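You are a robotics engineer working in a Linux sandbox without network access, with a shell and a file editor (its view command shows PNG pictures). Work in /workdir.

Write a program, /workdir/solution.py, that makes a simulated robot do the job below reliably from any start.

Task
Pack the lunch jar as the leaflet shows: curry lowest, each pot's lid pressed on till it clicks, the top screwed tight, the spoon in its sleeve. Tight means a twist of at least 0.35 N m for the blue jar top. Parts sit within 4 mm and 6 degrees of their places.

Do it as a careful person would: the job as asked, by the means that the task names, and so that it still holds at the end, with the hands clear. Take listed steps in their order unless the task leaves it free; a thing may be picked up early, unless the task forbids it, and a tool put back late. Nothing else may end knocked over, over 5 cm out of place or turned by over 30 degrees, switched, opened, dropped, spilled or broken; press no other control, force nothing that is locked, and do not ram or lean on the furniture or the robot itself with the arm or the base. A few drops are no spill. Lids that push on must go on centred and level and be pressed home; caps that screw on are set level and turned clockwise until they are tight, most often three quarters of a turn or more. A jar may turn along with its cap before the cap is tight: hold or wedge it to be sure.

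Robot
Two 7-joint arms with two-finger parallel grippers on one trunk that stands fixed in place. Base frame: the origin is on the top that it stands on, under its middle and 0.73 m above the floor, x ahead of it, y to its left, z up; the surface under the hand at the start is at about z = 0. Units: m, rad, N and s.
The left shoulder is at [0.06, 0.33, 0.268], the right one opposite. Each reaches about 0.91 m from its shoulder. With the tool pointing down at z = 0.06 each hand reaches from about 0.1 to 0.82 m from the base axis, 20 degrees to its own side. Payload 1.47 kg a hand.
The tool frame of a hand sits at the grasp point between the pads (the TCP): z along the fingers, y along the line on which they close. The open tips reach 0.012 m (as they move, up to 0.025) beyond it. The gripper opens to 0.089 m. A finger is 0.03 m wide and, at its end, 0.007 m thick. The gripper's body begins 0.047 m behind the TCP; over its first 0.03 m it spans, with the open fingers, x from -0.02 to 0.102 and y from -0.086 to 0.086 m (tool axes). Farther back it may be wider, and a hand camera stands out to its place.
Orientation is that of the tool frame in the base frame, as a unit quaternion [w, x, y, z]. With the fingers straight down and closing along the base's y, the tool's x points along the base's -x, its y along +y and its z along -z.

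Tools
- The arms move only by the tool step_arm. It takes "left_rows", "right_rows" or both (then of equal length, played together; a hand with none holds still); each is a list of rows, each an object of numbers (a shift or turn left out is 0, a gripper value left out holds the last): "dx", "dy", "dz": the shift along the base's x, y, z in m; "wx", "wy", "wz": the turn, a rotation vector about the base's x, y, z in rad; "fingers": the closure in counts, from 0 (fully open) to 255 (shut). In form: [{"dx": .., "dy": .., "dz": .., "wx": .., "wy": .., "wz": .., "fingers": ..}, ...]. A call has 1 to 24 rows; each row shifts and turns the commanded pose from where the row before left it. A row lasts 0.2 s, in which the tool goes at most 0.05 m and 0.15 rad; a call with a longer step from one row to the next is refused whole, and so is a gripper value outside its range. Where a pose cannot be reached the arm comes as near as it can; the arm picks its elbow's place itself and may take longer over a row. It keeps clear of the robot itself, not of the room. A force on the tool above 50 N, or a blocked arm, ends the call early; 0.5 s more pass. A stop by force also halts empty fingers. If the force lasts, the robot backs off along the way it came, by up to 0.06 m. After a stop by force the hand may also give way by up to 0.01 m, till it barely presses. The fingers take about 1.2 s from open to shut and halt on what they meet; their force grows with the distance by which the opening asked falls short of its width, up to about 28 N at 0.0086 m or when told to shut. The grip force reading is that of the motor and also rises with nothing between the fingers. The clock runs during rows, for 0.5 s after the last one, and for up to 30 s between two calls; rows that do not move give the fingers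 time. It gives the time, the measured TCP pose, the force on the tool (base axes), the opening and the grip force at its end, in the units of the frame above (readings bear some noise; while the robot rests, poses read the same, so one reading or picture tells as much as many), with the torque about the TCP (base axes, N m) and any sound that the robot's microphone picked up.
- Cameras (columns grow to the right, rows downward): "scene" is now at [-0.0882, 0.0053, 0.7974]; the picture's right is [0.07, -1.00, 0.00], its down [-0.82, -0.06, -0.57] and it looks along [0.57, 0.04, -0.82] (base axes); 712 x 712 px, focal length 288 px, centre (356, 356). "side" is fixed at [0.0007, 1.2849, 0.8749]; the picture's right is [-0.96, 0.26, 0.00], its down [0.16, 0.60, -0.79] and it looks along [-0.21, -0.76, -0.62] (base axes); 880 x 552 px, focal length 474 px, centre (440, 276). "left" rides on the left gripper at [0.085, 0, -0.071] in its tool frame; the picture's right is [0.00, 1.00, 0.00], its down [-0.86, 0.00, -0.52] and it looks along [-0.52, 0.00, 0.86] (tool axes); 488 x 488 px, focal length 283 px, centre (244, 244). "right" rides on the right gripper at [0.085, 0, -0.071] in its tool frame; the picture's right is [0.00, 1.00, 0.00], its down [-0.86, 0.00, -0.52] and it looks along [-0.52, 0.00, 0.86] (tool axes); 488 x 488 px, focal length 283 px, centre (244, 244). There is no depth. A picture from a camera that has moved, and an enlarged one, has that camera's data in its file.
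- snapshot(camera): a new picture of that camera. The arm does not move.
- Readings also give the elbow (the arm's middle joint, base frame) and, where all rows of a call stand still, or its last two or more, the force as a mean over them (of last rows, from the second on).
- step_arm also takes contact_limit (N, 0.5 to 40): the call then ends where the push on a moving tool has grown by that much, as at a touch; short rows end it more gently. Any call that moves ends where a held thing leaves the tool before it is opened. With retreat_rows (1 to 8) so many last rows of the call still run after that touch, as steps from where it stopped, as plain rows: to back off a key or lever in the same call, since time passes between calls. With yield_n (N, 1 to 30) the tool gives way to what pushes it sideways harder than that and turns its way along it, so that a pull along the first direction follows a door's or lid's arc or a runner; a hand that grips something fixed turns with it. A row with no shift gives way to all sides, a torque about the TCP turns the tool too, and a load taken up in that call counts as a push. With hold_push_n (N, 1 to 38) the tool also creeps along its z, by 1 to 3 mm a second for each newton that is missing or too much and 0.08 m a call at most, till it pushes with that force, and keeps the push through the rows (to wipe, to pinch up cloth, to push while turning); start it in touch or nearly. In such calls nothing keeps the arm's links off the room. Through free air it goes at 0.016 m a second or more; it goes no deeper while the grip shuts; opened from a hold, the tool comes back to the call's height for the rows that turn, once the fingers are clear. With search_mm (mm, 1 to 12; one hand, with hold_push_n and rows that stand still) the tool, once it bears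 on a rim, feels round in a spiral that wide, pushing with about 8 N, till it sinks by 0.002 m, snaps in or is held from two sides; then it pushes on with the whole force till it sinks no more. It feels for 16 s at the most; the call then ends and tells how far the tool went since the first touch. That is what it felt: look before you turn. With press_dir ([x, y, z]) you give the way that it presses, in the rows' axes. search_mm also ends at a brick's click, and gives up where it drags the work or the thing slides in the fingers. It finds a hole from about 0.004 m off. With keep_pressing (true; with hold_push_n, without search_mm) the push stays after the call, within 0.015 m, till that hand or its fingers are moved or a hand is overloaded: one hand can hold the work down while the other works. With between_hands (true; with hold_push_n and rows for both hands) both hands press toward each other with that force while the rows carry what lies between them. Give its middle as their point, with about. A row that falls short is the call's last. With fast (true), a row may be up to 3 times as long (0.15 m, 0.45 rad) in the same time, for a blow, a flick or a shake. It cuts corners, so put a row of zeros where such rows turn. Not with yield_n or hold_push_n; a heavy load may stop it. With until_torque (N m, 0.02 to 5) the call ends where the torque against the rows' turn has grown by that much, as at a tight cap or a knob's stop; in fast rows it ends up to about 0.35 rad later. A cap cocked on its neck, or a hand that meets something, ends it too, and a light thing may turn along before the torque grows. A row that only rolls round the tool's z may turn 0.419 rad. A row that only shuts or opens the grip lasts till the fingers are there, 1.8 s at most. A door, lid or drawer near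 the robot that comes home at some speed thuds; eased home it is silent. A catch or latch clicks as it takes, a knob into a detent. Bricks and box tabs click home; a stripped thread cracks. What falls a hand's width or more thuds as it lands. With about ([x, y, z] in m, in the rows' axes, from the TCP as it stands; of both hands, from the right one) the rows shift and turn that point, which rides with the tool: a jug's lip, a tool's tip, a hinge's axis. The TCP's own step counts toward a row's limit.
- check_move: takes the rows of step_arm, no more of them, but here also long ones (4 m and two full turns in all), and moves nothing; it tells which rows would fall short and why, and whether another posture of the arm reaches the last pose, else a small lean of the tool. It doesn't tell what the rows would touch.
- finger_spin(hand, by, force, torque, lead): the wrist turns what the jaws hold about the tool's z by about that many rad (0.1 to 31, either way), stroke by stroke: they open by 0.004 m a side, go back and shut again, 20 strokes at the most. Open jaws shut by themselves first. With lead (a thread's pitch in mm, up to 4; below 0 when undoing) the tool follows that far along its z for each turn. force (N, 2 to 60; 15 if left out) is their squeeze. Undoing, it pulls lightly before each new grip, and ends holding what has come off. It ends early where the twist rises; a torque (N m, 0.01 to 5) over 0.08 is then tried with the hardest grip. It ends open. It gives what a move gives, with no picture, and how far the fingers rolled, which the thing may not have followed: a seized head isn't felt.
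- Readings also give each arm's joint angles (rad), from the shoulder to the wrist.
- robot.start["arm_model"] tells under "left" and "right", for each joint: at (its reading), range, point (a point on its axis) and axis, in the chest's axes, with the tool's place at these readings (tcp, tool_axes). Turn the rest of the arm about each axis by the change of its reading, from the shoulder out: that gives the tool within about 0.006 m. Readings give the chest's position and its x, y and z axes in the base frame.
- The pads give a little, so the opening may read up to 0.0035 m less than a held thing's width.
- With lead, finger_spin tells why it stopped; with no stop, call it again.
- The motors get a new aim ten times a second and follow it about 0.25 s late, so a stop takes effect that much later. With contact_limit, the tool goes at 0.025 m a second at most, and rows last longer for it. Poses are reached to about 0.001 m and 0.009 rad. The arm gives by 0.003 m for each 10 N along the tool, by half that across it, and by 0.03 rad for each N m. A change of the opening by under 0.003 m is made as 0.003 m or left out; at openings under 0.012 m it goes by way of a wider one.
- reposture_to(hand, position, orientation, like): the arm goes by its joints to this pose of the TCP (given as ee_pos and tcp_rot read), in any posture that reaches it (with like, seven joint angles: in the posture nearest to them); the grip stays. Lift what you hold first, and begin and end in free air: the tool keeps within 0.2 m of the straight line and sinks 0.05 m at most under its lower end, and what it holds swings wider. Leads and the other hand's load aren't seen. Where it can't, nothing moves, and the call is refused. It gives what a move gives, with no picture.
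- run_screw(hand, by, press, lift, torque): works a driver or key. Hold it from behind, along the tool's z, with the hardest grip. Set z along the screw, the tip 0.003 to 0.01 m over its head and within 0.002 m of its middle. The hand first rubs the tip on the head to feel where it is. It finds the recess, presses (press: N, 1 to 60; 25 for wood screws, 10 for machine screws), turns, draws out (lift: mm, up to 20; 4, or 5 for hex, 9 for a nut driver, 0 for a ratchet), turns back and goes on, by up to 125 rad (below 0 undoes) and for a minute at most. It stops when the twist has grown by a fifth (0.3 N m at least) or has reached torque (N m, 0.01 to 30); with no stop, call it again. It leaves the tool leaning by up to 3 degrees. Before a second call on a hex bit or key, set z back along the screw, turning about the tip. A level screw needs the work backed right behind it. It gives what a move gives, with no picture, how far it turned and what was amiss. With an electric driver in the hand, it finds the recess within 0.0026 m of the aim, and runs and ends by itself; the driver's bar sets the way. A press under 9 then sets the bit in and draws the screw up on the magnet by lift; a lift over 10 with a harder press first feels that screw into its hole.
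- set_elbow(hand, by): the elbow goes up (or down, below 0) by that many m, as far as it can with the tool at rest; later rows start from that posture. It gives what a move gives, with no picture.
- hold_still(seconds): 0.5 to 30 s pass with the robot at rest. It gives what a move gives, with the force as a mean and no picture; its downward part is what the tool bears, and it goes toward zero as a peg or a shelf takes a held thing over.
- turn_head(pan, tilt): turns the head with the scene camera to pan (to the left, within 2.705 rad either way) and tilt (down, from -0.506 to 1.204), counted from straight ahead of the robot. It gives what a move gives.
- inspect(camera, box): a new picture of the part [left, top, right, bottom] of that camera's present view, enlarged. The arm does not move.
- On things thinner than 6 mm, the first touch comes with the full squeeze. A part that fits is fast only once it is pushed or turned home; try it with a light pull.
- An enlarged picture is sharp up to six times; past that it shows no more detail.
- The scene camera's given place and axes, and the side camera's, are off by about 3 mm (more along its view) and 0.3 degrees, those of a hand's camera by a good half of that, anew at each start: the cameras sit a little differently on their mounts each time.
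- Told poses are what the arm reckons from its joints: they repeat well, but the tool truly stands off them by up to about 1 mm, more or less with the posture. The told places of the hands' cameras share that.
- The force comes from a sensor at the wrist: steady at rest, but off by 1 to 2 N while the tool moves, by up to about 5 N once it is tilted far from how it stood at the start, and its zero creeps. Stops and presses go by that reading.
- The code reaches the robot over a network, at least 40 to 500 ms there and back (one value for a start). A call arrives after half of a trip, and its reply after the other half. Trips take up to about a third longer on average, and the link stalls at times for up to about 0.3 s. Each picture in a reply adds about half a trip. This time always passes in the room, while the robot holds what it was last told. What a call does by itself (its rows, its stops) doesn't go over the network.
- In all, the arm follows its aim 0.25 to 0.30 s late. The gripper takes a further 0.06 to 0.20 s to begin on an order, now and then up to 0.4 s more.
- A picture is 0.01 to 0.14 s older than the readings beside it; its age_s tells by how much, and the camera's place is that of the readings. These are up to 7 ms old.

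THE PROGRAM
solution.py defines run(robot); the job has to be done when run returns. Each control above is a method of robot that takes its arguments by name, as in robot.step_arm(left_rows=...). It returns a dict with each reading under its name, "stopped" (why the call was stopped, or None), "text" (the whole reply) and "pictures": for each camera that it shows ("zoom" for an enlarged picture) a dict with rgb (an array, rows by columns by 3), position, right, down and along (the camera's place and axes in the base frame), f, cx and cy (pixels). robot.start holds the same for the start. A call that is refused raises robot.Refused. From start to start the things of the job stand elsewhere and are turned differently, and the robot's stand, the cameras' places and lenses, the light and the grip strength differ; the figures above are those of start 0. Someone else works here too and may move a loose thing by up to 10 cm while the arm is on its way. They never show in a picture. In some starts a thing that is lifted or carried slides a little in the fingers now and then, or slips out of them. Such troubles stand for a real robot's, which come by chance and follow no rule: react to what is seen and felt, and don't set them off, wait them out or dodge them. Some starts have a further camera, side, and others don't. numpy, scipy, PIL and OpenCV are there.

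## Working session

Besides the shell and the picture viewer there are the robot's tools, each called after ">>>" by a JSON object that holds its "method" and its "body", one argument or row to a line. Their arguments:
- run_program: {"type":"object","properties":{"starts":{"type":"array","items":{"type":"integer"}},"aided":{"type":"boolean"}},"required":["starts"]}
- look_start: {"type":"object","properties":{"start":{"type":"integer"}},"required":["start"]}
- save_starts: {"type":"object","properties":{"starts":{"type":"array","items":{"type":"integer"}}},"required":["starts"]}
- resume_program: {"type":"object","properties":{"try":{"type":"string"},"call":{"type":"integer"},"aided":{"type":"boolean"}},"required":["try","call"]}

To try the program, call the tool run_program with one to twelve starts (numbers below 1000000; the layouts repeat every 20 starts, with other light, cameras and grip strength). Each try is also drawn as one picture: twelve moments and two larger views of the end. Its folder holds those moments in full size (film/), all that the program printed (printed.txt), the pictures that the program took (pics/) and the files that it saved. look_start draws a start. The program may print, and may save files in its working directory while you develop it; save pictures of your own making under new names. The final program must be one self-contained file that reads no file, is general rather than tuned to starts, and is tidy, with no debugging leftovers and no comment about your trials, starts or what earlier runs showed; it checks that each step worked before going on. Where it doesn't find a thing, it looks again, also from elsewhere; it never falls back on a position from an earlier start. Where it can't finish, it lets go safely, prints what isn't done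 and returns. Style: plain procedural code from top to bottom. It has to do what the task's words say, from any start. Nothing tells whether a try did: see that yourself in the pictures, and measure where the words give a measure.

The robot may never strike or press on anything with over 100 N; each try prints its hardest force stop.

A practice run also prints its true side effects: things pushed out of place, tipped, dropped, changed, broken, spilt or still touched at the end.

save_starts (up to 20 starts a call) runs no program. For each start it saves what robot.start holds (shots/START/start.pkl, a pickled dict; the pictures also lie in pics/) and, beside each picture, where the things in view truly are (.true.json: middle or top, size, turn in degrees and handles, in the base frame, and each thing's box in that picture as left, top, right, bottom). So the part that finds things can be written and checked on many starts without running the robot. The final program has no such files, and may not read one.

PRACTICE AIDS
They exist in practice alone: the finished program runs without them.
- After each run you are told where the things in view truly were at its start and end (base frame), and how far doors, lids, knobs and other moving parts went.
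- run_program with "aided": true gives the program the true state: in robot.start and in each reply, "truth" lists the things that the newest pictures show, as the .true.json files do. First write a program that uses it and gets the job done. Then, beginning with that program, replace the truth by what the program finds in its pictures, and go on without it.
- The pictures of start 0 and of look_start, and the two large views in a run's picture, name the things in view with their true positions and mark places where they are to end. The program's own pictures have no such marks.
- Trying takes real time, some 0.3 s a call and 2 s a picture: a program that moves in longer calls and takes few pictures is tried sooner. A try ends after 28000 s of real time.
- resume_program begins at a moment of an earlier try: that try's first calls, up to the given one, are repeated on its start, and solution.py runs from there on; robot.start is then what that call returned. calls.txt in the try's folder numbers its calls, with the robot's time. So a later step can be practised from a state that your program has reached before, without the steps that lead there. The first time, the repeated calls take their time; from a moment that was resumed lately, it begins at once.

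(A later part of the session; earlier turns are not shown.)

```bash
cd /workdir && ls && wc -l src/*.py && cat build.sh && cat src/a_head.py src/b_arm.py
```

```text
build.sh
data.py
dev.py
ed.py
jarviews.pkl
lg.sh
lib0.py
mont.py
p1.py
p2.py
p3.py
pics
probe.py
rp.py
runs
shots
show.py
solution.py
src
src_v1
start0
t1.py
t10.py
t11.py
t12.py
t13.py
t14.py
t15.py
t16.py
t17.py
t18.py
t19.py
t2.py
t3.py
t4.py
t5.py
t6.py
t7.py
t8.py
t9.py
t_plan.py
t_plan2.py
vt.py
   67 src/a_head.py
  222 src/b_arm.py
  135 src/c_move.py
  214 src/d_see.py
  171 src/e_look.py
  388 src/f_act.py
   48 src/g_run.py
   53 src/run_collect.py
   35 src/z_debug.py
 1333 total
#!/bin/bash
# build.sh [final]
cd /workdir
if [ "$1" = final ]; then cat src/[a-g]_*.py | grep -v '#D$' > solution.py; else cat src/[a-g]_*.py src/z_debug.py > solution.py; fi
python -c "import solution" && wc -l solution.py
"""Pack the lunch jar as its leaflet shows.

Each lid is taken by its bar, set into its pot and pressed till it clicks; the
pot is then carried into the jar by that bar (curry, rice, relish).  The top is
screwed on against the wrist's torque reading and the spoon goes in the sleeve.
Things are found with the head camera and measured with the hand cameras.
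"""
import cv2
import numpy as np
from scipy.spatial.transform import Rotation

ORDER = ("yellow", "green", "red")   # curry, rice, relish
ROUND_THINGS = ("top", "jar", "green lid", "red lid", "yellow lid", "green pot", "red pot", "yellow pot")

# Sizes of the parts, in metres.
BOARD_TOP, BOARD_SIZE = 0.012, (0.26, 0.66)
LID_R, RECESS_R, BAR_WIDTH = 0.045, 0.0383, 0.014
LID_HEIGHT, FLANGE, RECESS_DEPTH = 0.014, 0.004, 0.011
POT_R, POT_INNER_R = 0.045, 0.0418
POT_HEIGHT = {"yellow": 0.040, "green": 0.036, "red": 0.026}
JAR_R, NECK_R, MOUTH_R = 0.052, 0.049, 0.047
JAR_HEIGHT, JAR_SHOULDER, JAR_FLOOR = 0.104, 0.091, 0.008
TOP_R, TOP_SHOULDER, TOP_DISC, TOP_HEIGHT = 0.053, 0.033, 0.036, 0.053
KNOB_R, KNOB_SHOULDER = 0.024, 0.0505
TOP_START, TOP_SEAT, THREAD_PITCH = 0.100, 0.0925, 0.004   # the top's foot over the jar's: set on, and tight
SLEEVE_HEIGHT, SLEEVE_FOOT, SLEEVE_FLOOR = 0.065, 0.008, 0.012
SLEEVE_R, SLEEVE_WIDTH = 0.066, 0.022
SLOT_R, SLOT_WIDTH, SLOT_DEPTH = 0.060, 0.015, 0.005
SPOON_LENGTH, HANDLE_WIDTH, HANDLE_THICKNESS = 0.128, 0.014, 0.003
BOWL_WIDTH, BOWL_LENGTH, BOWL_RIM = 0.034, 0.046, 0.0025
STAND_HEIGHT, STAND_ON_BOARD = 0.030, np.array([0.065, -0.265, BOARD_TOP])
TIGHTENING = 0.55   # N m, well over the 0.35 that counts as tight
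TROUBLES = 4       # so many are put up with before the job is given up

# How colour changes across an edge, as a step in the logarithms of red, green and blue.
BRIGHT, ANY = np.array([0.58, 0.58, 0.58]), np.zeros(3)
HUE = {"yellow": np.array([0.5, 0.7, -0.5]), "green": np.array([-0.4, 0.85, 0.0]),
       "red": np.array([0.7, -0.5, -0.4]), "blue": np.array([-0.7, 0.0, 0.7]), "wood": np.array([0.7, 0.0, -0.7])}
COLOUR_RANGE = {   # hue in degrees with its spread, least and most saturation
    "yellow": (47, 14, 0.12, 1.0), "green": (105, 42, 0.2, 1.0), "red": (0, 16, 0.3, 1.0),
    "blue": (222, 30, 0.25, 1.0), "wood": (33, 13, 0.33, 0.8)}
TABLE = ((0.08, -0.56), (0.62, 0.62))   # the part of the table that is searched

# The robot.
HANDS = ("left", "right")
SIDE = {"left": 1.0, "right": -1.0}
FULL_OPENING, LID_OPENING, KNOB_OPENING = 0.0888, 0.028, 0.066
TIP_REACH = 0.024        # how far the half-shut fingertips stand out from the TCP
DEEPEST_IN_JAR = 0.033   # how far the TCP can go under the jar's rim before the fingers' links meet it
FINGER = [(0.015, 0.0, TIP_REACH), (0.015, 0.008, TIP_REACH), (0.018, 0.0, -0.012), (0.018, 0.018, -0.012),
          (0.02, 0.0, -0.047), (0.02, 0.055, -0.047)]   # half width, way out from the pad, z
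ELBOW_ROOM = {"left": 0.34, "right": 0.14}   # the right arm has a wall beside it
PARKED = np.array([0.0, -0.8, 0.0, 1.3, 0.0, 1.7])   # joint angles, but for the wrist's roll
UP = np.array([0.0, 0.0, 1.0])
X, Y, Z, ROLL, PITCH, YAW = np.eye(6)
FLIP = np.diag([1.0, -1.0, -1.0])
YAWS = np.arange(12) * np.pi / 6

readings = {}     # the robot's latest readings
arms = {}         # each arm's model and its camera's mounting error
world = {}        # where each thing was last seen: the middle of its foot, and its axes
held = {}         # what is in a hand, and how it sits in the tool's axes
resting_on = {}   # for each thing that has been put in its place, what it is in or on
fastened = set()  # the lids that have clicked, and the top once it is tight
lost = set(ROUND_THINGS)   # the things that have to be found anew
sounds = []       # what the microphone has picked up
tried = []        # the plans made so far, so that a second try comes from another side


# ---------------------------------------------------------------- geometry

def turn(rotvec):
    return Rotation.from_rotvec(rotvec).as_matrix()


def rotvec_of(matrix):
    return Rotation.from_matrix(matrix).as_rotvec()


def heading(yaw):
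    return np.array([np.cos(yaw), np.sin(yaw), 0.0])


def yaw_of(axes):
    return float(np.arctan2(axes[1, 0], axes[0, 0]))


def tilt_of(axes):
    """Angle between a frame's z and the vertical, up or down."""
    return float(np.arccos(min(1.0, abs(axes[2, 2]))))


def wrap(angle):
    return (angle + np.pi) % (2 * np.pi) - np.pi


def pointing_down(yaw):
    """Tool axes with the fingers down and the camera on the side given by yaw."""
    return turn(UP * yaw) @ FLIP


def at_height(point, z):
    return np.array([point[0], point[1], z])


def apart(a, b):
    return float(np.hypot(a[0] - b[0], a[1] - b[1]))


# ---------------------------------------------------------------- arm model and planning

def load_arms(start):
    chest = np.array(start["chest position"])
    for hand in HANDS:
        model = start["arm_model"][hand]
        axes = np.array(model["axis"])
        arms[hand] = {"at": np.array(model["at"]), "range": np.array(model["range"]),
                      "point": np.array(model["point"]) + chest, "tcp": np.array(model["tcp"]) + chest,
                      "axis": axes / np.linalg.norm(axes, axis=1, keepdims=True),
                      "tool": np.array(model["tool_axes"]).T, "lens error": np.zeros(3), "calibrated": False}


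def chain(hand, joints):
    """TCP, tool axes, joint points and joint axes for each row of joint angles."""
    arm = arms[hand]
    rot, shift = np.tile(np.eye(3), (len(joints), 1, 1)), np.zeros((len(joints), 3))
    points, axes = [], []
    for point, axis, angle in zip(arm["point"], arm["axis"], (joints - arm["at"]).T):
        points.append(rot @ point + shift)
        axes.append(rot @ axis)
        skew = np.cross(np.eye(3), axis)
        rot = rot @ (np.eye(3) + np.sin(angle)[:, None, None] * skew
                     + (1 - np.cos(angle))[:, None, None] * (skew @ skew))
        shift = points[-1] - rot @ point
    return rot @ arm["tcp"] + shift, rot @ arm["tool"], np.stack(points, 1), np.stack(axes, 1)


def converge(hand, joints, position, axes, steps, locked=None):
    """Least-motion inverse kinematics, the way the arm itself follows rows."""
    for _ in range(steps):
        tcp, tool, points, joint_axes = chain(hand, joints)
        jacobian = np.concatenate([np.cross(joint_axes, tcp[:, None] - points), 0.3 * joint_axes], 2)
        if locked is not None:
            jacobian[:, locked] = 0
        error = np.hstack([position - tcp, 0.15 * np.cross(tool, axes, axis=-2).sum(-1)])
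        gram = jacobian.transpose(0, 2, 1) @ jacobian + 1e-5 * np.eye(6)
        change = (jacobian @ np.linalg.solve(gram, error[..., None]))[..., 0]
        joints = joints + change / np.maximum(1, np.abs(change).max(1, keepdims=True) / 0.4)
    return joints, np.linalg.norm(error, axis=1) < 0.001


def postures(hand, position, axes):
    """Joint angles that give a pose, over the swing of the elbow."""
    arm = arms[hand]
    reach = position - arm["point"][0]
    joints = np.tile([0.0, -0.4, 0.0, 2.3, 0.0, 1.3, 0.0], (15, 1))
    joints[:, 2] = np.linspace(-1.4, 1.4, 15)
    for joint in (0, 6):
        tcp, tool, _, joint_axes = chain(hand, joints)
        now, wanted = (tcp - arm["point"][0], reach) if joint == 0 else (tool[:, :, 0], axes[:, 0])
        yaw = np.arctan2(wanted[1], wanted[0]) - np.arctan2(now[:, 1], now[:, 0])
        joints[:, joint] += wrap(yaw) * np.sign(joint_axes[:, joint, 2])
    joints, reached = converge(hand, joints, position, axes, 25, locked=2)
    return wrap(joints[reached] - arm["range"].mean(1)) + arm["range"].mean(1)


def cylinders_of(name):
    """A thing as upright cylinders: the middle of each one's top, from the thing's foot, and its radius."""
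    colour, _, kind = name.rpartition(" ")
    return {"lid": [(UP * LID_HEIGHT, LID_R)], "pot": [(UP * POT_HEIGHT.get(colour, 0), POT_R)],
            "top": [(UP * TOP_DISC, TOP_R), (UP * TOP_HEIGHT, KNOB_R)],
            "jar": [(UP * JAR_HEIGHT, JAR_R), (np.array([SLOT_R, 0, SLEEVE_HEIGHT]), SLEEVE_WIDTH / 2)],
            "spoon": [(UP * SPOON_LENGTH, BOWL_WIDTH / 2)], "board": []}[kind]


def base_of(name):
    """The thing at the bottom of the stack that a thing is part of."""
    return base_of(resting_on[name]) if name in resting_on else name


def is_held(name):
    return bool(held) and base_of(name) == base_of(held["name"])


def obstacles(target=None):
    """Upright cylinders (x, y, radius, top) for the head's post and the things, but for a target's stack."""
    found = [(0.0, 0.0, 0.06, 0.8), (0.05, 0.0, 0.045, 0.12)]
    for name, thing in world.items():
        if not is_held(name) and base_of(name) != base_of(target):
            for top, radius in cylinders_of(name):
                x, y, z = thing["position"] + thing["axes"] @ top
                found.append((x, y, radius, z))
    return np.array(found)


def away_from_stands(position):
    """The level direction that leads away from the nearer arm's stand."""
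    stand = min((arms[hand]["point"][0] for hand in HANDS), key=lambda point: apart(point, position))
    return at_height(position - stand, 0.0) / apart(stand, position)


def hand_points(opening):
    """Points on the outside of a hand, in tool axes."""
    half = opening / 2
    corners = [(0.015, half + 0.008, TIP_REACH), (0.015, half + 0.016, -0.005),
               (0.018, half + 0.042, -0.035), (0.04, 0.06, -0.05), (0.045, 0.045, -0.16),
               (0.06, 0.025, -0.09), (0.045, 0.045, -0.26)]
    points = [(sx * x, sy * y, z) for x, y, z in corners for sx in (-1, 1) for sy in (-1, 1)]
    points += [(x, y, z) for x in (0.07, 0.102) for y in (-0.02, 0.02) for z in (-0.055, -0.095)]
    return np.array(points)


def lid_seat(colour):
    """The height of a closed lid's foot over its pot's foot."""
    return POT_HEIGHT[colour] + FLANGE - LID_HEIGHT


def outline(name):
    """Points round the top and the foot of a thing, with the pot under a lid, from the thing's foot."""
    top, radius = cylinders_of(name)[0]
    rim = np.array([radius * heading(a) for a in np.linspace(0, 2 * np.pi, 16, endpoint=False)])
    foot = rim
    if name.endswith("lid"):
        foot = rim - UP * lid_seat(name.split()[0]) if name in resting_on else rim * POT_INNER_R / LID_R
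    return np.vstack([rim + top, foot])


def load_points():
    """The outline of what is held, in tool axes."""
    return held["position"] + outline(held["name"]) @ held["axes"].T


def clearance(points, cylinders):
    """Least distance from each set of points to the cylinders and to the leaflets behind the board."""
    radial = np.linalg.norm(points[..., None, :2] - cylinders[:, :2], axis=-1) - cylinders[:, 2]
    above = points[..., None, 2] - cylinders[:, 3]
    gap = np.where((radial > 0) & (above > 0), np.hypot(radial, above), np.maximum(radial, above)).min(-1)
    foot = world["board"]["back"] if "board" in world else np.inf
    slope = 0.87 * (foot - points[..., 0]) + 0.5 * points[..., 2]
    return np.minimum(gap, np.maximum(slope, points[..., 2] - 0.28)).min(-1)


def posture_cost(hand, joints, shape, cylinders):
    """How awkward each posture is; infinite where it is out of range or too near to something."""
    arm = arms[hand]
    tcp, tool, points, _ = chain(hand, joints)
    margin = np.minimum(joints - arm["range"][:, 0], arm["range"][:, 1] - joints)
    links = np.concatenate([points[:, 2:5], points[:, 3:4] + (points[:, 4:5] - points[:, 3:4])
                            * np.array([0.25, 0.5, 0.75])[:, None]], 1)
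    outboard = (SIDE[hand] * (links[..., 1] - arm["point"][0][1])).max(1) - ELBOW_ROOM[hand]
    to_head = np.linalg.norm(links[..., :2] - [-0.02, 0.0], axis=-1).min(1)
    room = clearance(tcp[:, None] + shape @ tool.transpose(0, 2, 1), cylinders)
    cost = (0.5 * joints[:, 2] ** 2 + 0.02 * joints[:, 6] ** 2 + 2 * np.maximum(0, 1 - margin / 0.3).sum(1)
            + 3 * np.maximum(0, 1 + outboard / 0.07) + 3 * np.maximum(0, 1 - (to_head - 0.1) / 0.08)
            + 4 * np.maximum(0, 1 - room / 0.03) + 3 * np.maximum(0, 1 - joints[:, 3] / 1.0))
    allowed = ((margin.min(1) > 0.04) & (outboard < 0) & (to_head > 0.1) & (links[..., 2].min(1) > 0.13)
               & (joints[:, 3] > 0.55) & (room > 0.004))
    return np.where(allowed, cost, np.inf)


def choose(options, opening, target, purpose):
    """The best plan among tool poses given as (hand, position, axes, extra cost); the target may be touched."""
    shape = np.vstack([hand_points(opening), load_points()]) if held else hand_points(opening)
    cylinders = np.vstack([obstacles(target), [(*arms[hand]["point"][0][:2], 0.078, 0.34) for hand in HANDS]])
    best = {"cost": np.inf}
    for hand, position, axes, extra in options:
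        joints = postures(hand, position, axes)
        if len(joints) == 0:
            continue
        across = max(0.0, -SIDE[hand] * position[1] - 0.05)
        repeats = sum(each["purpose"] == purpose and each["hand"] == hand and apart(each["position"], position) < 0.02
                      and np.abs(each["axes"] - axes).max() < 0.06 for each in tried)
        costs = posture_cost(hand, joints, shape, cylinders) + extra + 10 * across + 4 * repeats
        posture = joints[np.argmin(costs)]
        cost = costs.min() + 0.1 * np.abs(posture - readings[hand + "_joint angles"]).sum()
        if cost < best["cost"]:
            best = {"purpose": purpose, "hand": hand, "position": position, "axes": axes, "joints": posture,
                    "shape": shape, "cost": cost}
    if not np.isfinite(best["cost"]):
        raise RuntimeError(f"no hand has room {purpose}")
    dbg("plan", purpose, best["hand"], round(best["cost"], 1), best["joints"].round(2), "tilt %.0f" % np.degrees(tilt_of(best["axes"])))  #D
    tried.append(best)
    return best


def rolled(goal, roll):
    """An upright plan with the wrist's roll set to an angle."""
    joints = np.append(goal["joints"][:6], roll)
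    return {**goal, "joints": joints, "axes": pointing_down(yaw_of(chain(goal["hand"], joints[None])[1][0]))}
```

```bash
cd /workdir && cat src/c_move.py src/d_see.py
```

```text
# ---------------------------------------------------------------- moving

def call(robot, control, **arguments):
    """Use one of the robot's controls and keep the readings that it gives; a refused call is asked again."""
    for tries_left in (2, 1, 0):
        try:
            reply = getattr(robot, control)(**arguments)
            break
        except robot.Refused as refusal:
            dbg("REFUSED", control, refusal)  #D
            if not tries_left:
                raise RuntimeError(f"{control} was refused: {refusal}")
    reply["stopped"] = reply["stopped"] or next((key for key in reply if "out of reach" in key), None)
    readings.update(reply)
    sounds.append(str(reply.get("heard")))
    trace(control, arguments, reply)  #D
    check_grip()
    return reply


def tool_pose(hand):
    w, x, y, z = readings[hand + "_tcp_rot"]
    return np.array(readings[hand + "_ee_pos"]), Rotation.from_quat([x, y, z, w]).as_matrix()


def opening_of(hand):
    return readings[hand + "_gripper_width"]


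def check_grip():
    """If the fingers have shut on nothing, the load has fallen somewhere under them."""
    if held and opening_of(held["hand"]) < held["width"] - 0.004:
        name = held["name"]
        shift = tool_pose(held["hand"])[0] - world[name]["position"]
        shift_stack(name, at_height(shift, BOARD_TOP - world[base_of(name)]["position"][2]))
        held.clear()
        lost.add(name)
        raise RuntimeError(f"the {name} slipped from the fingers")


def step(robot, hand, rows, **options):
    return call(robot, "step_arm", **{hand + "_rows": rows}, **options)


def set_fingers(robot, hand, opening):
    """Open the fingers to a width; 0 shuts them with the full squeeze."""
    step(robot, hand, [{"fingers": round(255 * (1 - opening / FULL_OPENING))}])


def rows_for(shift, spin, pace):
    count = max(1, int(np.ceil(max(np.linalg.norm(shift) / pace, np.linalg.norm(spin) / 0.1))))
    keys = ("dx", "dy", "dz", "wx", "wy", "wz")
    return [dict(zip(keys, (np.concatenate([shift, spin]) / count).tolist()))] * count


def move_by(robot, hand, shift, spin=ANY, touch=None, pace=0.02):
    """Move in a straight line; with touch (N), stop at a contact.  True if it got there."""
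    rows = rows_for(shift, spin, pace)
    for first in range(0, len(rows), 24):
        options = {"contact_limit": touch} if touch else {}
        if step(robot, hand, rows[first:first + 24], **options)["stopped"]:
            return False
    return True


def move_to(robot, hand, position, axes=None, touch=None, pace=0.02):
    here, now = tool_pose(hand)
    spin = ANY if axes is None else rotvec_of(axes @ now.T)
    return move_by(robot, hand, position - here, spin, touch, pace)


def go_to(robot, hand, position, axes=None, touch=None):
    """Move in a straight line through what should be free air."""
    if not move_to(robot, hand, position, axes, touch):
        raise RuntimeError(f"the {hand} hand was stopped: {readings['stopped']}")


def rise_to(robot, hand, z):
    """Lift a hand to a height at least, going on after a stop, and round an arm's stand that is in the way."""
    for _ in range(5):
        here = tool_pose(hand)[0]
        if here[2] > z - 0.003 or move_to(robot, hand, at_height(here, z)):
            return
        if "out of reach" in readings["stopped"]:
            move_by(robot, hand, 0.015 * away_from_stands(here), touch=4)
    raise RuntimeError(f"the {hand} hand cannot rise: {readings['stopped']}")


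def swing_to(robot, hand, position, axes, joints):
    """Go by the joints to a pose in a chosen posture."""
    x, y, z, w = Rotation.from_matrix(axes).as_quat()
    reply = call(robot, "reposture_to", hand=hand, position=position.tolist(),
                 orientation=[w, x, y, z], like=joints.tolist())
    if reply["stopped"]:
        raise RuntimeError(f"the {hand} arm was stopped: {reply['stopped']}")


def followed(hand, joints, first, last, axes):
    """The postures that the arm takes as its tool moves along a straight line."""
    way = [np.array(joints)]
    for position in np.linspace(first, last, 9)[1:]:
        way.append(converge(hand, way[-1][None], position, axes, 3)[0][0])
    return np.array(way)


def travel(robot, goal, least, back=0.0):
    """Bring a hand over a planned pose, or back from there, at the lowest clear height from least up."""
    hand, axes = goal["hand"], goal["axes"]
    for other in HANDS:
        if other != hand:
            park(robot, other)
    here, now = tool_pose(hand)
    for z in np.arange(least, 0.42, 0.015):
        over = at_height(goal["position"], z)
        place = over - back * heading(yaw_of(axes))
        first = followed(hand, readings[hand + "_joint angles"], here, at_height(here, max(z, here[2])), now)[-1]
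        last = followed(hand, followed(hand, goal["joints"], goal["position"], over, axes)[-1], over, place, axes)
        tcp, tool, _, _ = chain(hand, np.vstack([np.linspace(first, last[-1], 30), last]))
        if clearance(tcp[:, None] + goal["shape"] @ tool.transpose(0, 2, 1), obstacles()).min() > 0.018:
            break
    else:
        raise RuntimeError(f"the {hand} hand has no clear way")
    rise_to(robot, hand, z)
    swing_to(robot, hand, place, axes, last[-1])


def park(robot, hand):
    """Draw an arm up and back, out of the other's way and of the head camera's view."""
    joints = np.append(PARKED, np.clip(readings[hand + "_joint angles"][6], -2.0, 2.0))
    tcp, tool, _, _ = chain(hand, joints[None])
    if np.linalg.norm(tool_pose(hand)[0] - tcp[0]) > 0.02:
        rise_to(robot, hand, 0.26)
        swing_to(robot, hand, tcp[0], tool[0], joints)


# ---------------------------------------------------------------- shapes
# An edge is a row of four vectors: a point, the edge's direction, the side that it shows
# from (zero: any) and the colour on its left less that on its right.

def ring(radius, z, facing, colour, count=48):
    """Edges round a circle, the inside on their left; facing 1 shows from outside, -1 from across."""
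    out = np.array([heading(a) for a in np.linspace(0, 2 * np.pi, count, endpoint=False)])
    return np.stack([out * radius + UP * z, np.cross(UP, out), out * facing, np.tile(colour, (count, 1))], 1)


def line(first, last, colour, facing=(0, 0, 0), count=12):
    first, last = np.array(first), np.array(last)
    return np.array([[point, last - first, facing, colour] for point in np.linspace(first, last, count)])


def both_sides(edges):
    """Edges together with their mirror image in y."""
    return np.concatenate([edges, edges * [[1, -1, 1], [-1, 1, -1], [1, -1, 1], [1, 1, 1]]])


def round_edges(name):
    """The edges of a thing that look the same however it is turned, from the middle of its foot."""
    colour, _, kind = name.rpartition(" ")
    hue = HUE[colour or "blue"]
    if kind == "lid":
        rings = [(LID_R, LID_HEIGHT, -1, hue), (LID_R, LID_HEIGHT, 1, BRIGHT), (RECESS_R, LID_HEIGHT, 0, -BRIGHT)]
    elif kind == "pot":
        top = POT_HEIGHT[colour]
        rings = [(POT_R, top, -1, hue), (POT_R, top, 1, BRIGHT), (POT_INNER_R, top, 0, -BRIGHT), (POT_R, 0, 1, hue)]
    elif kind == "top":
        rings = [(TOP_R, TOP_SHOULDER, -1, hue), (TOP_R, 0, 1, hue), (KNOB_R, TOP_DISC, 1, BRIGHT),
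                 (KNOB_R, KNOB_SHOULDER, 0, BRIGHT)]
    else:
        rings = [(NECK_R, JAR_HEIGHT, -1, (BRIGHT + hue) / 1.4), (MOUTH_R, JAR_HEIGHT, 0, -BRIGHT),
                 (NECK_R, JAR_SHOULDER, 1, BRIGHT), (JAR_R, 0, 1, hue)]
    return np.concatenate([ring(*each) for each in rings])


def bar_edges():
    return both_sides(line((0.033, BAR_WIDTH / 2, LID_HEIGHT), (-0.033, BAR_WIDTH / 2, LID_HEIGHT), BRIGHT, count=20))


def sleeve_edges():
    """The sleeve's mouth and outer wall, from the middle of the jar's foot, with x toward the sleeve."""
    near, far, half, top = SLOT_R + SLOT_DEPTH / 2, SLOT_R - SLOT_DEPTH / 2, SLOT_WIDTH / 2, SLEEVE_HEIGHT
    side, outward = SLEEVE_WIDTH / 2, (1, 0, 0.2)
    return both_sides(np.concatenate([
        line((near, 0, top), (near, half, top), -BRIGHT, outward, 5),
        line((near, half, top), (far, half, top), -BRIGHT, outward, 5),
        line((far, half, top), (far, 0, top), -BRIGHT, outward, 5),
        line((SLEEVE_R, side, top), (SLOT_R - 0.004, side, top), ANY, outward, 5),
        line((SLEEVE_R, 0, top), (SLEEVE_R, side, top), ANY, outward, 5),
        line((SLEEVE_R, side, SLEEVE_FOOT), (SLEEVE_R, side, top), ANY, outward, 10),
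        line((SLEEVE_R, 0, SLEEVE_FOOT), (SLEEVE_R, side, SLEEVE_FOOT), HUE["blue"], outward, 5)]))


def spoon_edges(lowest):
    """The spoon from lowest up, from the middle of the handle's end, with x to the bowl's flat side."""
    front, half, middle = HANDLE_THICKNESS / 2, HANDLE_WIDTH / 2, SPOON_LENGTH - BOWL_LENGTH / 2
    bowl = [[(BOWL_RIM, BOWL_WIDTH / 2 * np.sin(a), middle - BOWL_LENGTH / 2 * np.cos(a)),
             (0, BOWL_WIDTH * np.cos(a), BOWL_LENGTH * np.sin(a)), ANY, ANY] for a in np.linspace(0.6, 2.2, 16)]
    handle = line((front, half, lowest), (front, half, SPOON_LENGTH - BOWL_LENGTH), ANY, count=16)
    return both_sides(np.concatenate([bowl, handle, line((front, 0, lowest), (front, half, lowest), ANY, count=6)]))


def board_edges():
    x, y = np.array(BOARD_SIZE) / 2
    corners = [(x, -y, BOARD_TOP), (x, y, BOARD_TOP), (-x, y, BOARD_TOP), (-x, -y, BOARD_TOP)]
    return np.concatenate([line(corners[k - 1], corners[k], HUE["wood"], count=30) for k in range(4)])


# ---------------------------------------------------------------- pictures

def project(view, points):
    offset = points - view["position"]
    depth = np.maximum(offset @ view["along"], 1e-3)
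    return np.stack([view["cx"] + view["f"] * (offset @ view["right"]) / depth,
                     view["cy"] + view["f"] * (offset @ view["down"]) / depth], -1)


def sample(image, pixels):
    """An image's values at rows of pixel places; zero outside it."""
    return cv2.remap(image, (pixels - 0.5).astype(np.float32), None, cv2.INTER_LINEAR)


def prepare(picture, blur=0.8):
    """A picture with its colour gradients, evened out in contrast, and a plane that marks what is in view."""
    view = {key: np.array(picture[key], float) for key in ("position", "right", "down", "along", "f", "cx", "cy")}
    view["rgb"] = np.asarray(picture["rgb"])[..., :3].astype(np.float32)
    level = np.log(cv2.GaussianBlur(view["rgb"], (0, 0), blur) + 25)
    du, dv = cv2.Sobel(level, cv2.CV_32F, 1, 0) / 8, cv2.Sobel(level, cv2.CV_32F, 0, 1) / 8
    energy = cv2.GaussianBlur((du * du + dv * dv).sum(2), (0, 0), 3 * blur) + (0.03 / blur) ** 2
    view["du"], view["dv"] = du / np.sqrt(energy)[..., None], dv / np.sqrt(energy)[..., None]
    view["seen"] = np.ones_like(energy)
    return view


def hide(view, points):
    """Mark what lies behind the hull of some points as out of view."""
    hull = cv2.convexHull(project(view, points).astype(np.int32))
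    cv2.fillConvexPoly(view["seen"], hull, 0)
    cv2.polylines(view["seen"], [hull], True, 0, 7)


def edge_score(views, edges, positions, axes):
    """How well a shape's edges lie on those of the pictures, for each of many poses."""
    points, tangents, facing = (edges[:, k] @ np.swapaxes(axes, -1, -2) for k in range(3))
    points = points + positions[:, None]
    found, counted = 0.0, 0.1 * len(edges)
    for view in views:
        pixels = project(view, points)
        way = project(view, points + 1e-4 * tangents) - pixels
        way /= np.linalg.norm(way, axis=-1, keepdims=True) + 1e-12
        du, dv = sample(view["du"], pixels), sample(view["dv"], pixels)
        across, along = du * way[..., 1:] - dv * way[..., :1], du * way[..., :1] + dv * way[..., 1:]
        strength = (0.5 * np.linalg.norm(across, axis=-1) + 0.5 * (across * edges[:, 3]).sum(-1)
                    - 0.5 * np.linalg.norm(along, axis=-1))
        weight = sample(view["seen"], pixels) * (((view["position"] - points) * facing).sum(-1) >= 0)
        found, counted = found + (weight * strength).sum(1), counted + weight.sum(1)
    return found / counted


def search(views, edges, pose, moves, count):
    """The best pose on a grid of up to count steps of each move (a shift and a turn, six numbers)."""
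    steps = np.stack(np.meshgrid(*[np.arange(-count, count + 1)] * len(moves)), -1).reshape(-1, len(moves))
    changes = steps @ np.array(moves)
    positions, axes = pose["position"] + changes[:, :3], turn(changes[:, 3:]) @ pose["axes"]
    scores = edge_score(views, edges, positions, axes) - 1e-6 * np.abs(steps).sum(1)
    best = int(np.argmax(scores))
    return {"position": positions[best], "axes": axes[best], "score": float(scores[best])}


def refine(views, edges, pose, moves):
    """Climb to the nearest best pose in ever smaller steps."""
    for scale in (1, 0.5, 0.25, 0.1):
        for _ in range(12):
            before, pose = pose, search(views, edges, pose, scale * np.array(moves), 1)
            if np.array_equal(before["position"], pose["position"]) and np.allclose(before["axes"], pose["axes"]):
                break
    return pose


def colour_mask(view, colour):
    hue, saturation, value = np.moveaxis(cv2.cvtColor(view["rgb"] / 255, cv2.COLOR_RGB2HSV), -1, 0)
    middle, spread, least, most = COLOUR_RANGE[colour]
    inside = (np.abs((hue - middle + 180) % 360 - 180) < spread) & (saturation > least) & (saturation <= most)
    return (inside & (value > 0.08)).astype(np.float32) * view["seen"]


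def level_grid(low, high, z, spacing):
    x, y = np.meshgrid(np.arange(low[0], high[0], spacing), np.arange(low[1], high[1], spacing))
    return np.stack([x, y, np.full_like(x, z)], -1)


def find_board(view):
    """The board as the rectangle round the largest patch of wood on the table."""
    grid = level_grid(*TABLE, BOARD_TOP, 0.003)
    wood = (sample(colour_mask(view, "wood"), project(view, grid)) > 0.5).astype(np.uint8)
    wood = cv2.morphologyEx(wood, cv2.MORPH_OPEN, np.ones((3, 3), np.uint8))
    count, labels, stats, _ = cv2.connectedComponentsWithStats(cv2.dilate(wood, np.ones((7, 7), np.uint8)))
    if count < 2:
        return None
    patch = grid[(labels == 1 + np.argmax(stats[1:, cv2.CC_STAT_AREA])) & (wood > 0)]
    middle, _, degrees = cv2.minAreaRect(patch[:, :2].astype(np.float32))
    pose = {"position": at_height(middle, 0.0), "axes": turn(UP * np.radians((degrees + 45) % 90 - 45))}
    pose = search([view], board_edges(), pose, [0.003 * X, 0.004 * Y, 0.015 * YAW], 9)
    return refine([view], board_edges(), pose, [0.002 * X, 0.002 * Y, 0.01 * YAW])


def find_round(view, name, z, taken):
    """The best place on the table for a round thing with its foot at z, away from the taken places."""
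    colour, _, kind = name.rpartition(" ")
    radius, height = {"lid": (0.041, LID_HEIGHT), "pot": (POT_R - 0.002, POT_HEIGHT.get(colour)),
                      "top": (0.043, TOP_DISC), "jar": (JAR_R, JAR_HEIGHT / 2)}[kind]
    places = level_grid(TABLE[0], (world["board"]["back"], TABLE[1][1]), z, 0.003)
    mask = cv2.blur(colour_mask(view, colour or "blue"), (3, 3))
    match = sum(sample(mask, project(view, places + point)) for point in ring(radius, height, 0, ANY, 16)[:, 0]) / 16
    for place in taken:
        match[np.linalg.norm(places[..., :2] - place[:2], axis=-1) < 0.06] = 0
    likely = np.argsort(-match.ravel())[:np.clip((match > 0.2).sum(), 2500, 25000)]
    places, match = places.reshape(-1, 3)[likely], match.ravel()[likely]
    scores = edge_score([view], round_edges(name), places, np.eye(3)) * np.minimum(1, match / 0.2)
    found = []
    for _ in range(3):
        pose = {"position": places[np.argmax(scores)], "axes": np.eye(3)}
        scores[np.linalg.norm(places - pose["position"], axis=1) < 0.03] = -1
        found.append(fit_round([view], name, pose, 0.003, lean=kind == "lid"))
    return max(found, key=lambda pose: pose["score"])


def fit_round(views, name, guess, reach, lean=False, depth=False):
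    """Fit a round thing within reach of a guess; with lean its tilt is free, with depth its distance."""
    edges = round_edges(name)
    starts = [guess]
    if lean:
        starts += [{**guess, "axes": turn(0.22 * heading(a))} for a in np.arange(6) * np.pi / 3]
    pose = max((search(views, edges, start, [0.0015 * X, 0.0015 * Y], round(reach / 0.0015)) for start in starts),
               key=lambda pose: pose["score"])
    moves = [0.001 * X, 0.001 * Y]
    if depth:
        sight = pose["position"] - views[0]["position"]
        moves.append(0.002 * np.append(sight / np.linalg.norm(sight), ANY))
    if lean:
        moves += [0.04 * ROLL, 0.04 * PITCH]
    pose = refine(views, edges, pose, moves)
    if name.endswith("lid"):
        spin = np.append(ANY, pose["axes"][:, 2])
        pose = search(views, bar_edges(), pose, [0.03 * spin], 53)
        bar = refine(views, bar_edges(), pose, [0.015 * spin])
        pose = refine(views, np.concatenate([edges, bar_edges()]), bar, moves[:2] + [0.01 * spin])
        pose["score"] = min(pose["score"], bar["score"])
    return pose
```

```bash
cd /workdir && cat src/e_look.py src/g_run.py src/z_debug.py
```

```text
# ---------------------------------------------------------------- looking

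def enlarged(robot, camera, view, points):
    """A new picture of the part of a camera's view that holds some points."""
    pixels = project(view, points)
    size = view["rgb"].shape[1::-1]
    box = [*np.clip(pixels.min(0) - 8, 0, size), *np.clip(pixels.max(0) + 8, 0, size)]
    return call(robot, "inspect", camera=camera, box=[int(edge) for edge in box])["pictures"]["zoom"]


def hand_view(hand, picture, blur=0.8):
    """A hand camera's picture, with the camera where it truly sits and the fingers marked."""
    position, axes = tool_pose(hand)
    view = prepare(picture, blur)
    view["position"] = view["position"] - axes @ arms[hand]["lens error"]
    half = opening_of(hand) / 2
    for side in (1, -1):
        for part in (FINGER[:4], FINGER[2:]):
            hide(view, position + np.array([(x * width, side * (half + y), z) for width, y, z in part
                                            for x in (1, -1)]) @ axes.T)
    return view


def look(robot, hand):
    return hand_view(hand, call(robot, "snapshot", camera=hand)["pictures"][hand])


def hide_load(view):
    if held:
        position, axes = tool_pose(held["hand"])
        hide(view, position + load_points() @ axes.T)
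    return view


def uppermost(name):
    """What shows of a pot or the jar from above: its lid or top, the pot that sticks out, or itself."""
    covers = ("top", "red lid") if name == "jar" else (name.replace("pot", "lid"),)
    return next((cover for cover in covers if base_of(cover) == name), name)


def shift_stack(name, shift):
    """Note that a thing has moved, and with it all of the stack that it is part of."""
    for other, thing in world.items():
        if base_of(other) == base_of(name):
            thing["position"] = thing["position"] + shift


def note_place(name, pose):
    """Note where a thing was seen; the stack that it is part of goes along."""
    known = world.setdefault(name, dict(pose))
    shift_stack(name, at_height(pose["position"] - known["position"], 0.0))
    known["position"] = pose["position"]
    if name.endswith("lid"):
        known["axes"] = pose["axes"] if tilt_of(pose["axes"]) > 0.06 else turn(UP * yaw_of(pose["axes"]))


def measure(view, name, reach=0.015, least=0.5):
    """Measure a round thing that should be within reach of where it was last seen."""
    known = world[name]
    pose = fit_round([view], name, {"position": known["position"], "axes": np.eye(3)}, reach,
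                     lean=name.endswith("lid"), depth=name.endswith(("lid", "top")))
    dbg("measure", name, fmt(pose), "moved", ((pose["position"] - known["position"]) * 1000).round(1), truth_of(name, pose))  #D
    if pose["score"] < least:
        lost.add(name)
        raise RuntimeError(f"the {name} is not where it was")
    note_place(name, pose)
    return dict(known)


def measure_load(view):
    """Measure how a held lid or top sits in the fingers.  Gives the view with what that hides marked."""
    position, axes = tool_pose(held["hand"])
    edges = round_edges(held["name"])
    if held["name"].endswith("lid"):
        edges = np.concatenate([edges, bar_edges()])
    x, y, z = (np.append(axis, ANY) for axis in axes.T)
    pitch, roll = np.append(ANY, axes[:, 1]), np.append(ANY, axes[:, 0])
    pose = {"position": position + axes @ held["position"], "axes": axes @ held["axes"]}
    pose = search([view], edges, pose, [0.0012 * x, 0.001 * z, 0.035 * pitch], 7)
    pose = refine([view], edges, pose, [0.001 * x, 0.001 * y, 0.001 * z, 0.02 * pitch, 0.01 * roll])
    dbg("load", held["name"], "%.2f" % pose["score"], ((pose["position"] - position) @ axes * 1000).round(1), "tilt", np.degrees((axes.T @ pose["axes"])[:2, 2]).round(1), "w", opening_of(held["hand"]), truth_of(held["name"], pose))  #D
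    if pose["score"] < 0.4:
        raise RuntimeError(f"the {held['name']} does not sit right in the fingers")
    held.update(position=(pose["position"] - position) @ axes, axes=axes.T @ pose["axes"])
    return hide_load(view)


def go_to_lookout(robot, hand, side, yaw):
    """Hold a hand's camera high over one end of the board, or over its middle."""
    place = world["board"]["position"] + [0.0, 0.2 * side, 0.33] - 0.035 * heading(yaw)
    options = [(hand, place + [x, 0.0, 0.0], pointing_down(yaw), 50 * x) for x in (0.0, 0.03, 0.06)]
    travel(robot, choose(options, opening_of(hand), None, "over the board"), place[2])


def find_things(view, names, wanted):
    """Note where the wanted ones among some things are, if the picture shows them."""
    taken = [world[name]["position"] for name in names if name not in wanted]
    for name in wanted:
        pose = find_round(view, name, world[name]["position"][2] if name in resting_on else BOARD_TOP, taken)
        dbg("found", name, fmt(pose), truth_of(name, pose))  #D
        if pose["score"] > 0.45:
            note_place(name, pose)
            taken.append(pose["position"])
            lost.discard(name)


def survey(robot):
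    """Find the board and each thing or stack on it: with the head camera, then with those of the hands."""
    for hand in HANDS:
        if hand != held.get("hand"):
            park(robot, hand)
    call(robot, "turn_head", pan=0.0, tilt=1.1)
    whole = prepare(call(robot, "snapshot", camera="scene")["pictures"]["scene"])
    corners = np.array([(x, y, 0.0) for x, _ in TABLE for _, y in TABLE])
    view = hide_load(prepare(enlarged(robot, "scene", whole, corners), 1.0))
    if "board" not in world:
        board = find_board(view)
        if board is None or board["score"] < 0.3:
            raise RuntimeError("the board is not to be seen")
        world["board"] = {**board, "back": board["position"][0] + BOARD_SIZE[0] / 2 + 0.03}
        world["spoon"] = {"position": board["position"] + board["axes"] @ STAND_ON_BOARD,
                          "axes": board["axes"] @ turn(-UP * np.pi / 2)}
    showing = [uppermost(name) for name in ROUND_THINGS if name not in resting_on and not is_held(name)]
    names = [name for name in ROUND_THINGS if name in showing]
    find_things(view, names, names)
    for side, yaw in ((1, 0.0), (-1, 0.0), (0, 0.0), (1, 2.5), (-1, -2.5)):
        if lost.intersection(names):
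            hand = held.get("hand") or ("left" if side > 0 else "right")
            go_to_lookout(robot, hand, side, yaw)
            find_things(hide_load(look(robot, hand)), names, [name for name in names if name in lost])
    if lost.intersection(names):
        raise RuntimeError("not to be seen: " + ", ".join(lost.intersection(names)))


def views_round_jar(robot, hand):
    """Three views of the jar from all sides, each with the tool's axes."""
    over = world["jar"]["position"] + UP * (JAR_HEIGHT + 0.1)
    goal = choose([(hand, over, pointing_down(yaw), 0) for yaw in YAWS], 0.034, None, "over the jar")
    set_fingers(robot, hand, 0.034)
    views = []
    for roll in (-2.1, 0.0, 2.1):
        travel(robot, rolled(goal, roll), over[2])
        views.append({**look(robot, hand), "tool": tool_pose(hand)[1]})
    return views


def find_sleeve(views):
    """Note which way the jar's sleeve points."""
    pose = search(views, sleeve_edges(), world["jar"], [0.015 * YAW], 210)
    dbg("sleeve", fmt(pose), truth_of("jar", pose))  #D
    if pose["score"] < 0.3:
        raise RuntimeError("the jar's sleeve is not to be seen")
    world["jar"]["axes"] = pose["axes"]


def calibrate(robot, hand):
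    """Find how a hand's camera sits on its mount: the jar must be at one place in views from all sides."""
    views = views_round_jar(robot, hand)
    poses = [fit_round([view], "jar", world["jar"], 0.018, depth=True) for view in views]
    terms = np.vstack([np.hstack([np.eye(3)[:, :2], view["tool"]]) for view in views])
    places = np.concatenate([pose["position"] - UP * BOARD_TOP for pose in poses])
    solved = np.linalg.lstsq(terms, places, rcond=None)[0]
    dbg("calibrate", hand, (solved * 1000).round(1), "res %.2f" % (1000 * np.abs(terms @ solved - places).max()))  #D
    if min(pose["score"] for pose in poses) < 0.5 or np.abs(terms @ solved - places).max() > 0.0015:
        lost.add("jar")
        raise RuntimeError("the jar is not where it was")
    note_place("jar", {"position": at_height(solved, BOARD_TOP)})
    find_sleeve([{**view, "position": view["position"] - view["tool"] @ solved[2:]} for view in views])
    arms[hand].update({"lens error": solved[2:], "calibrated": True})


# ---------------------------------------------------------------- the job

def still_to_do():
    """The steps that are left, in their order: each one's words, its function and what that takes."""
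    steps = [(f"set up the {hand} hand's camera", calibrate, hand)
             for hand in reversed(HANDS) if not arms[hand]["calibrated"]]
    for colour in ORDER:
        lid, pot = colour + " lid", colour + " pot"
        if lid not in resting_on:
            steps.append((f"set the {lid} on its pot", set_lid, colour))
        if lid not in fastened:
            steps.append((f"press the {lid} home", press_lid, colour))
        if pot not in resting_on:
            steps.append((f"stand the {pot} in the jar", stow_pot, colour))
    if "top" not in resting_on:
        steps.append(("set the top on the jar", set_top))
    if "top" not in fastened:
        steps.append(("screw the top tight", screw_top))
    if "spoon" not in resting_on:
        steps.append(("put the spoon in its sleeve", sheathe_spoon))
    return steps


def run(robot):
    readings.update(robot.start)
    load_arms(robot.start)
    begin(robot)  #D
    for _ in range(TROUBLES):
        try:
            for hand in HANDS:
                rise_to(robot, hand, 0.2)
            survey(robot)
            while still_to_do():
                _, action, *arguments = still_to_do()[0]
                action(robot, *arguments)
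            break
        except RuntimeError as trouble:
            print(f"Trouble: {trouble}"[:120])
            dbg("TROUBLE", trouble)  #D
    try:
        for hand in HANDS:
            park(robot, hand)
    except RuntimeError as trouble:
        print(f"Trouble: {trouble}")
    for words, *_ in still_to_do():
        print("Not done:", words)


TRUTH = {}
TNAME = {'yellow lid':'yellow pot lid','green lid':'green pot lid','red lid':'red pot lid','yellow pot':'yellow curry pot','green pot':'green rice pot','red pot':'red relish pot','jar':'lunch jar','top':'blue jar top','spoon':'lunch spoon'}
NCALL = [0]
LOG = []
def begin(robot):
    np.set_printoptions(precision=4, suppress=True, linewidth=200)
def dbg(*a):
    line = ' '.join(str(x) for x in ('%d %.0fs' % (NCALL[0], readings.get('time_s', 0)),) + a)
    with open('log.txt', 'a') as f: f.write(line + '\n')
def fmt(p):
    return '%s yaw %.1f tilt %.1f score %.2f%s' % (p['position'].round(4), np.degrees(yaw_of(p['axes'])), np.degrees(tilt_of(p['axes'])), p.get('score', 0), ' bar %.2f' % p['bar'] if 'bar' in p else '')
def truth_of(name, p):
    t = TRUTH.get(TNAME[name])
    if not t: return ''
    half = {'lid': .007, 'top': .0265, 'spoon': .064, 'jar': .052}.get(name.split()[-1]) or POT_HEIGHT[name.split()[0]] / 2
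    c = p['position'] + p['axes'][:, 2] * half
    if name == 'jar': c = c + 0.007 * heading(np.radians(t['yaw']))
    if name == 'spoon': c = c - 0.001 * p['axes'][:, 0]
    return '| err %s true yaw %d tilt %d' % (((c - t['centre']) * 1000).round(1), t['yaw'], t['tilt'])
def trace(control, arguments, reply):
    NCALL[0] += 1
    if reply.get('pictures'):
        TRUTH.clear()
        for t in reply.get('truth') or []:
            if 'size' in t: TRUTH[t['name']] = t
        import pickle
        with open('pics.pkl', 'ab') as f:
            pickle.dump(dict(n=NCALL[0], readings={k: v for k, v in readings.items() if k not in ('pictures', 'arm_model')}, world={k: dict(v) for k, v in world.items()},
                             arms={h: dict(lens=arms[h]['lens error']) for h in HANDS}, held=dict(held), resting_on=dict(resting_on), fastened=set(fastened), lost=set(lost), camera=arguments.get('camera'), pic=list(reply['pictures'].values())[0]), f)
    extra = [l for l in reply['text'].split('\n') if l.startswith(('heard', 'stopped'))]
    if extra:
        h = 'left' if 'left_rows' in arguments or arguments.get('hand') == 'left' else 'right'
        dbg('  ', control, [e[:80] for e in extra], reply[h + '_ee_pos'], reply[h + '_wrist_force'], reply[h + '_gripper_width'])
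```

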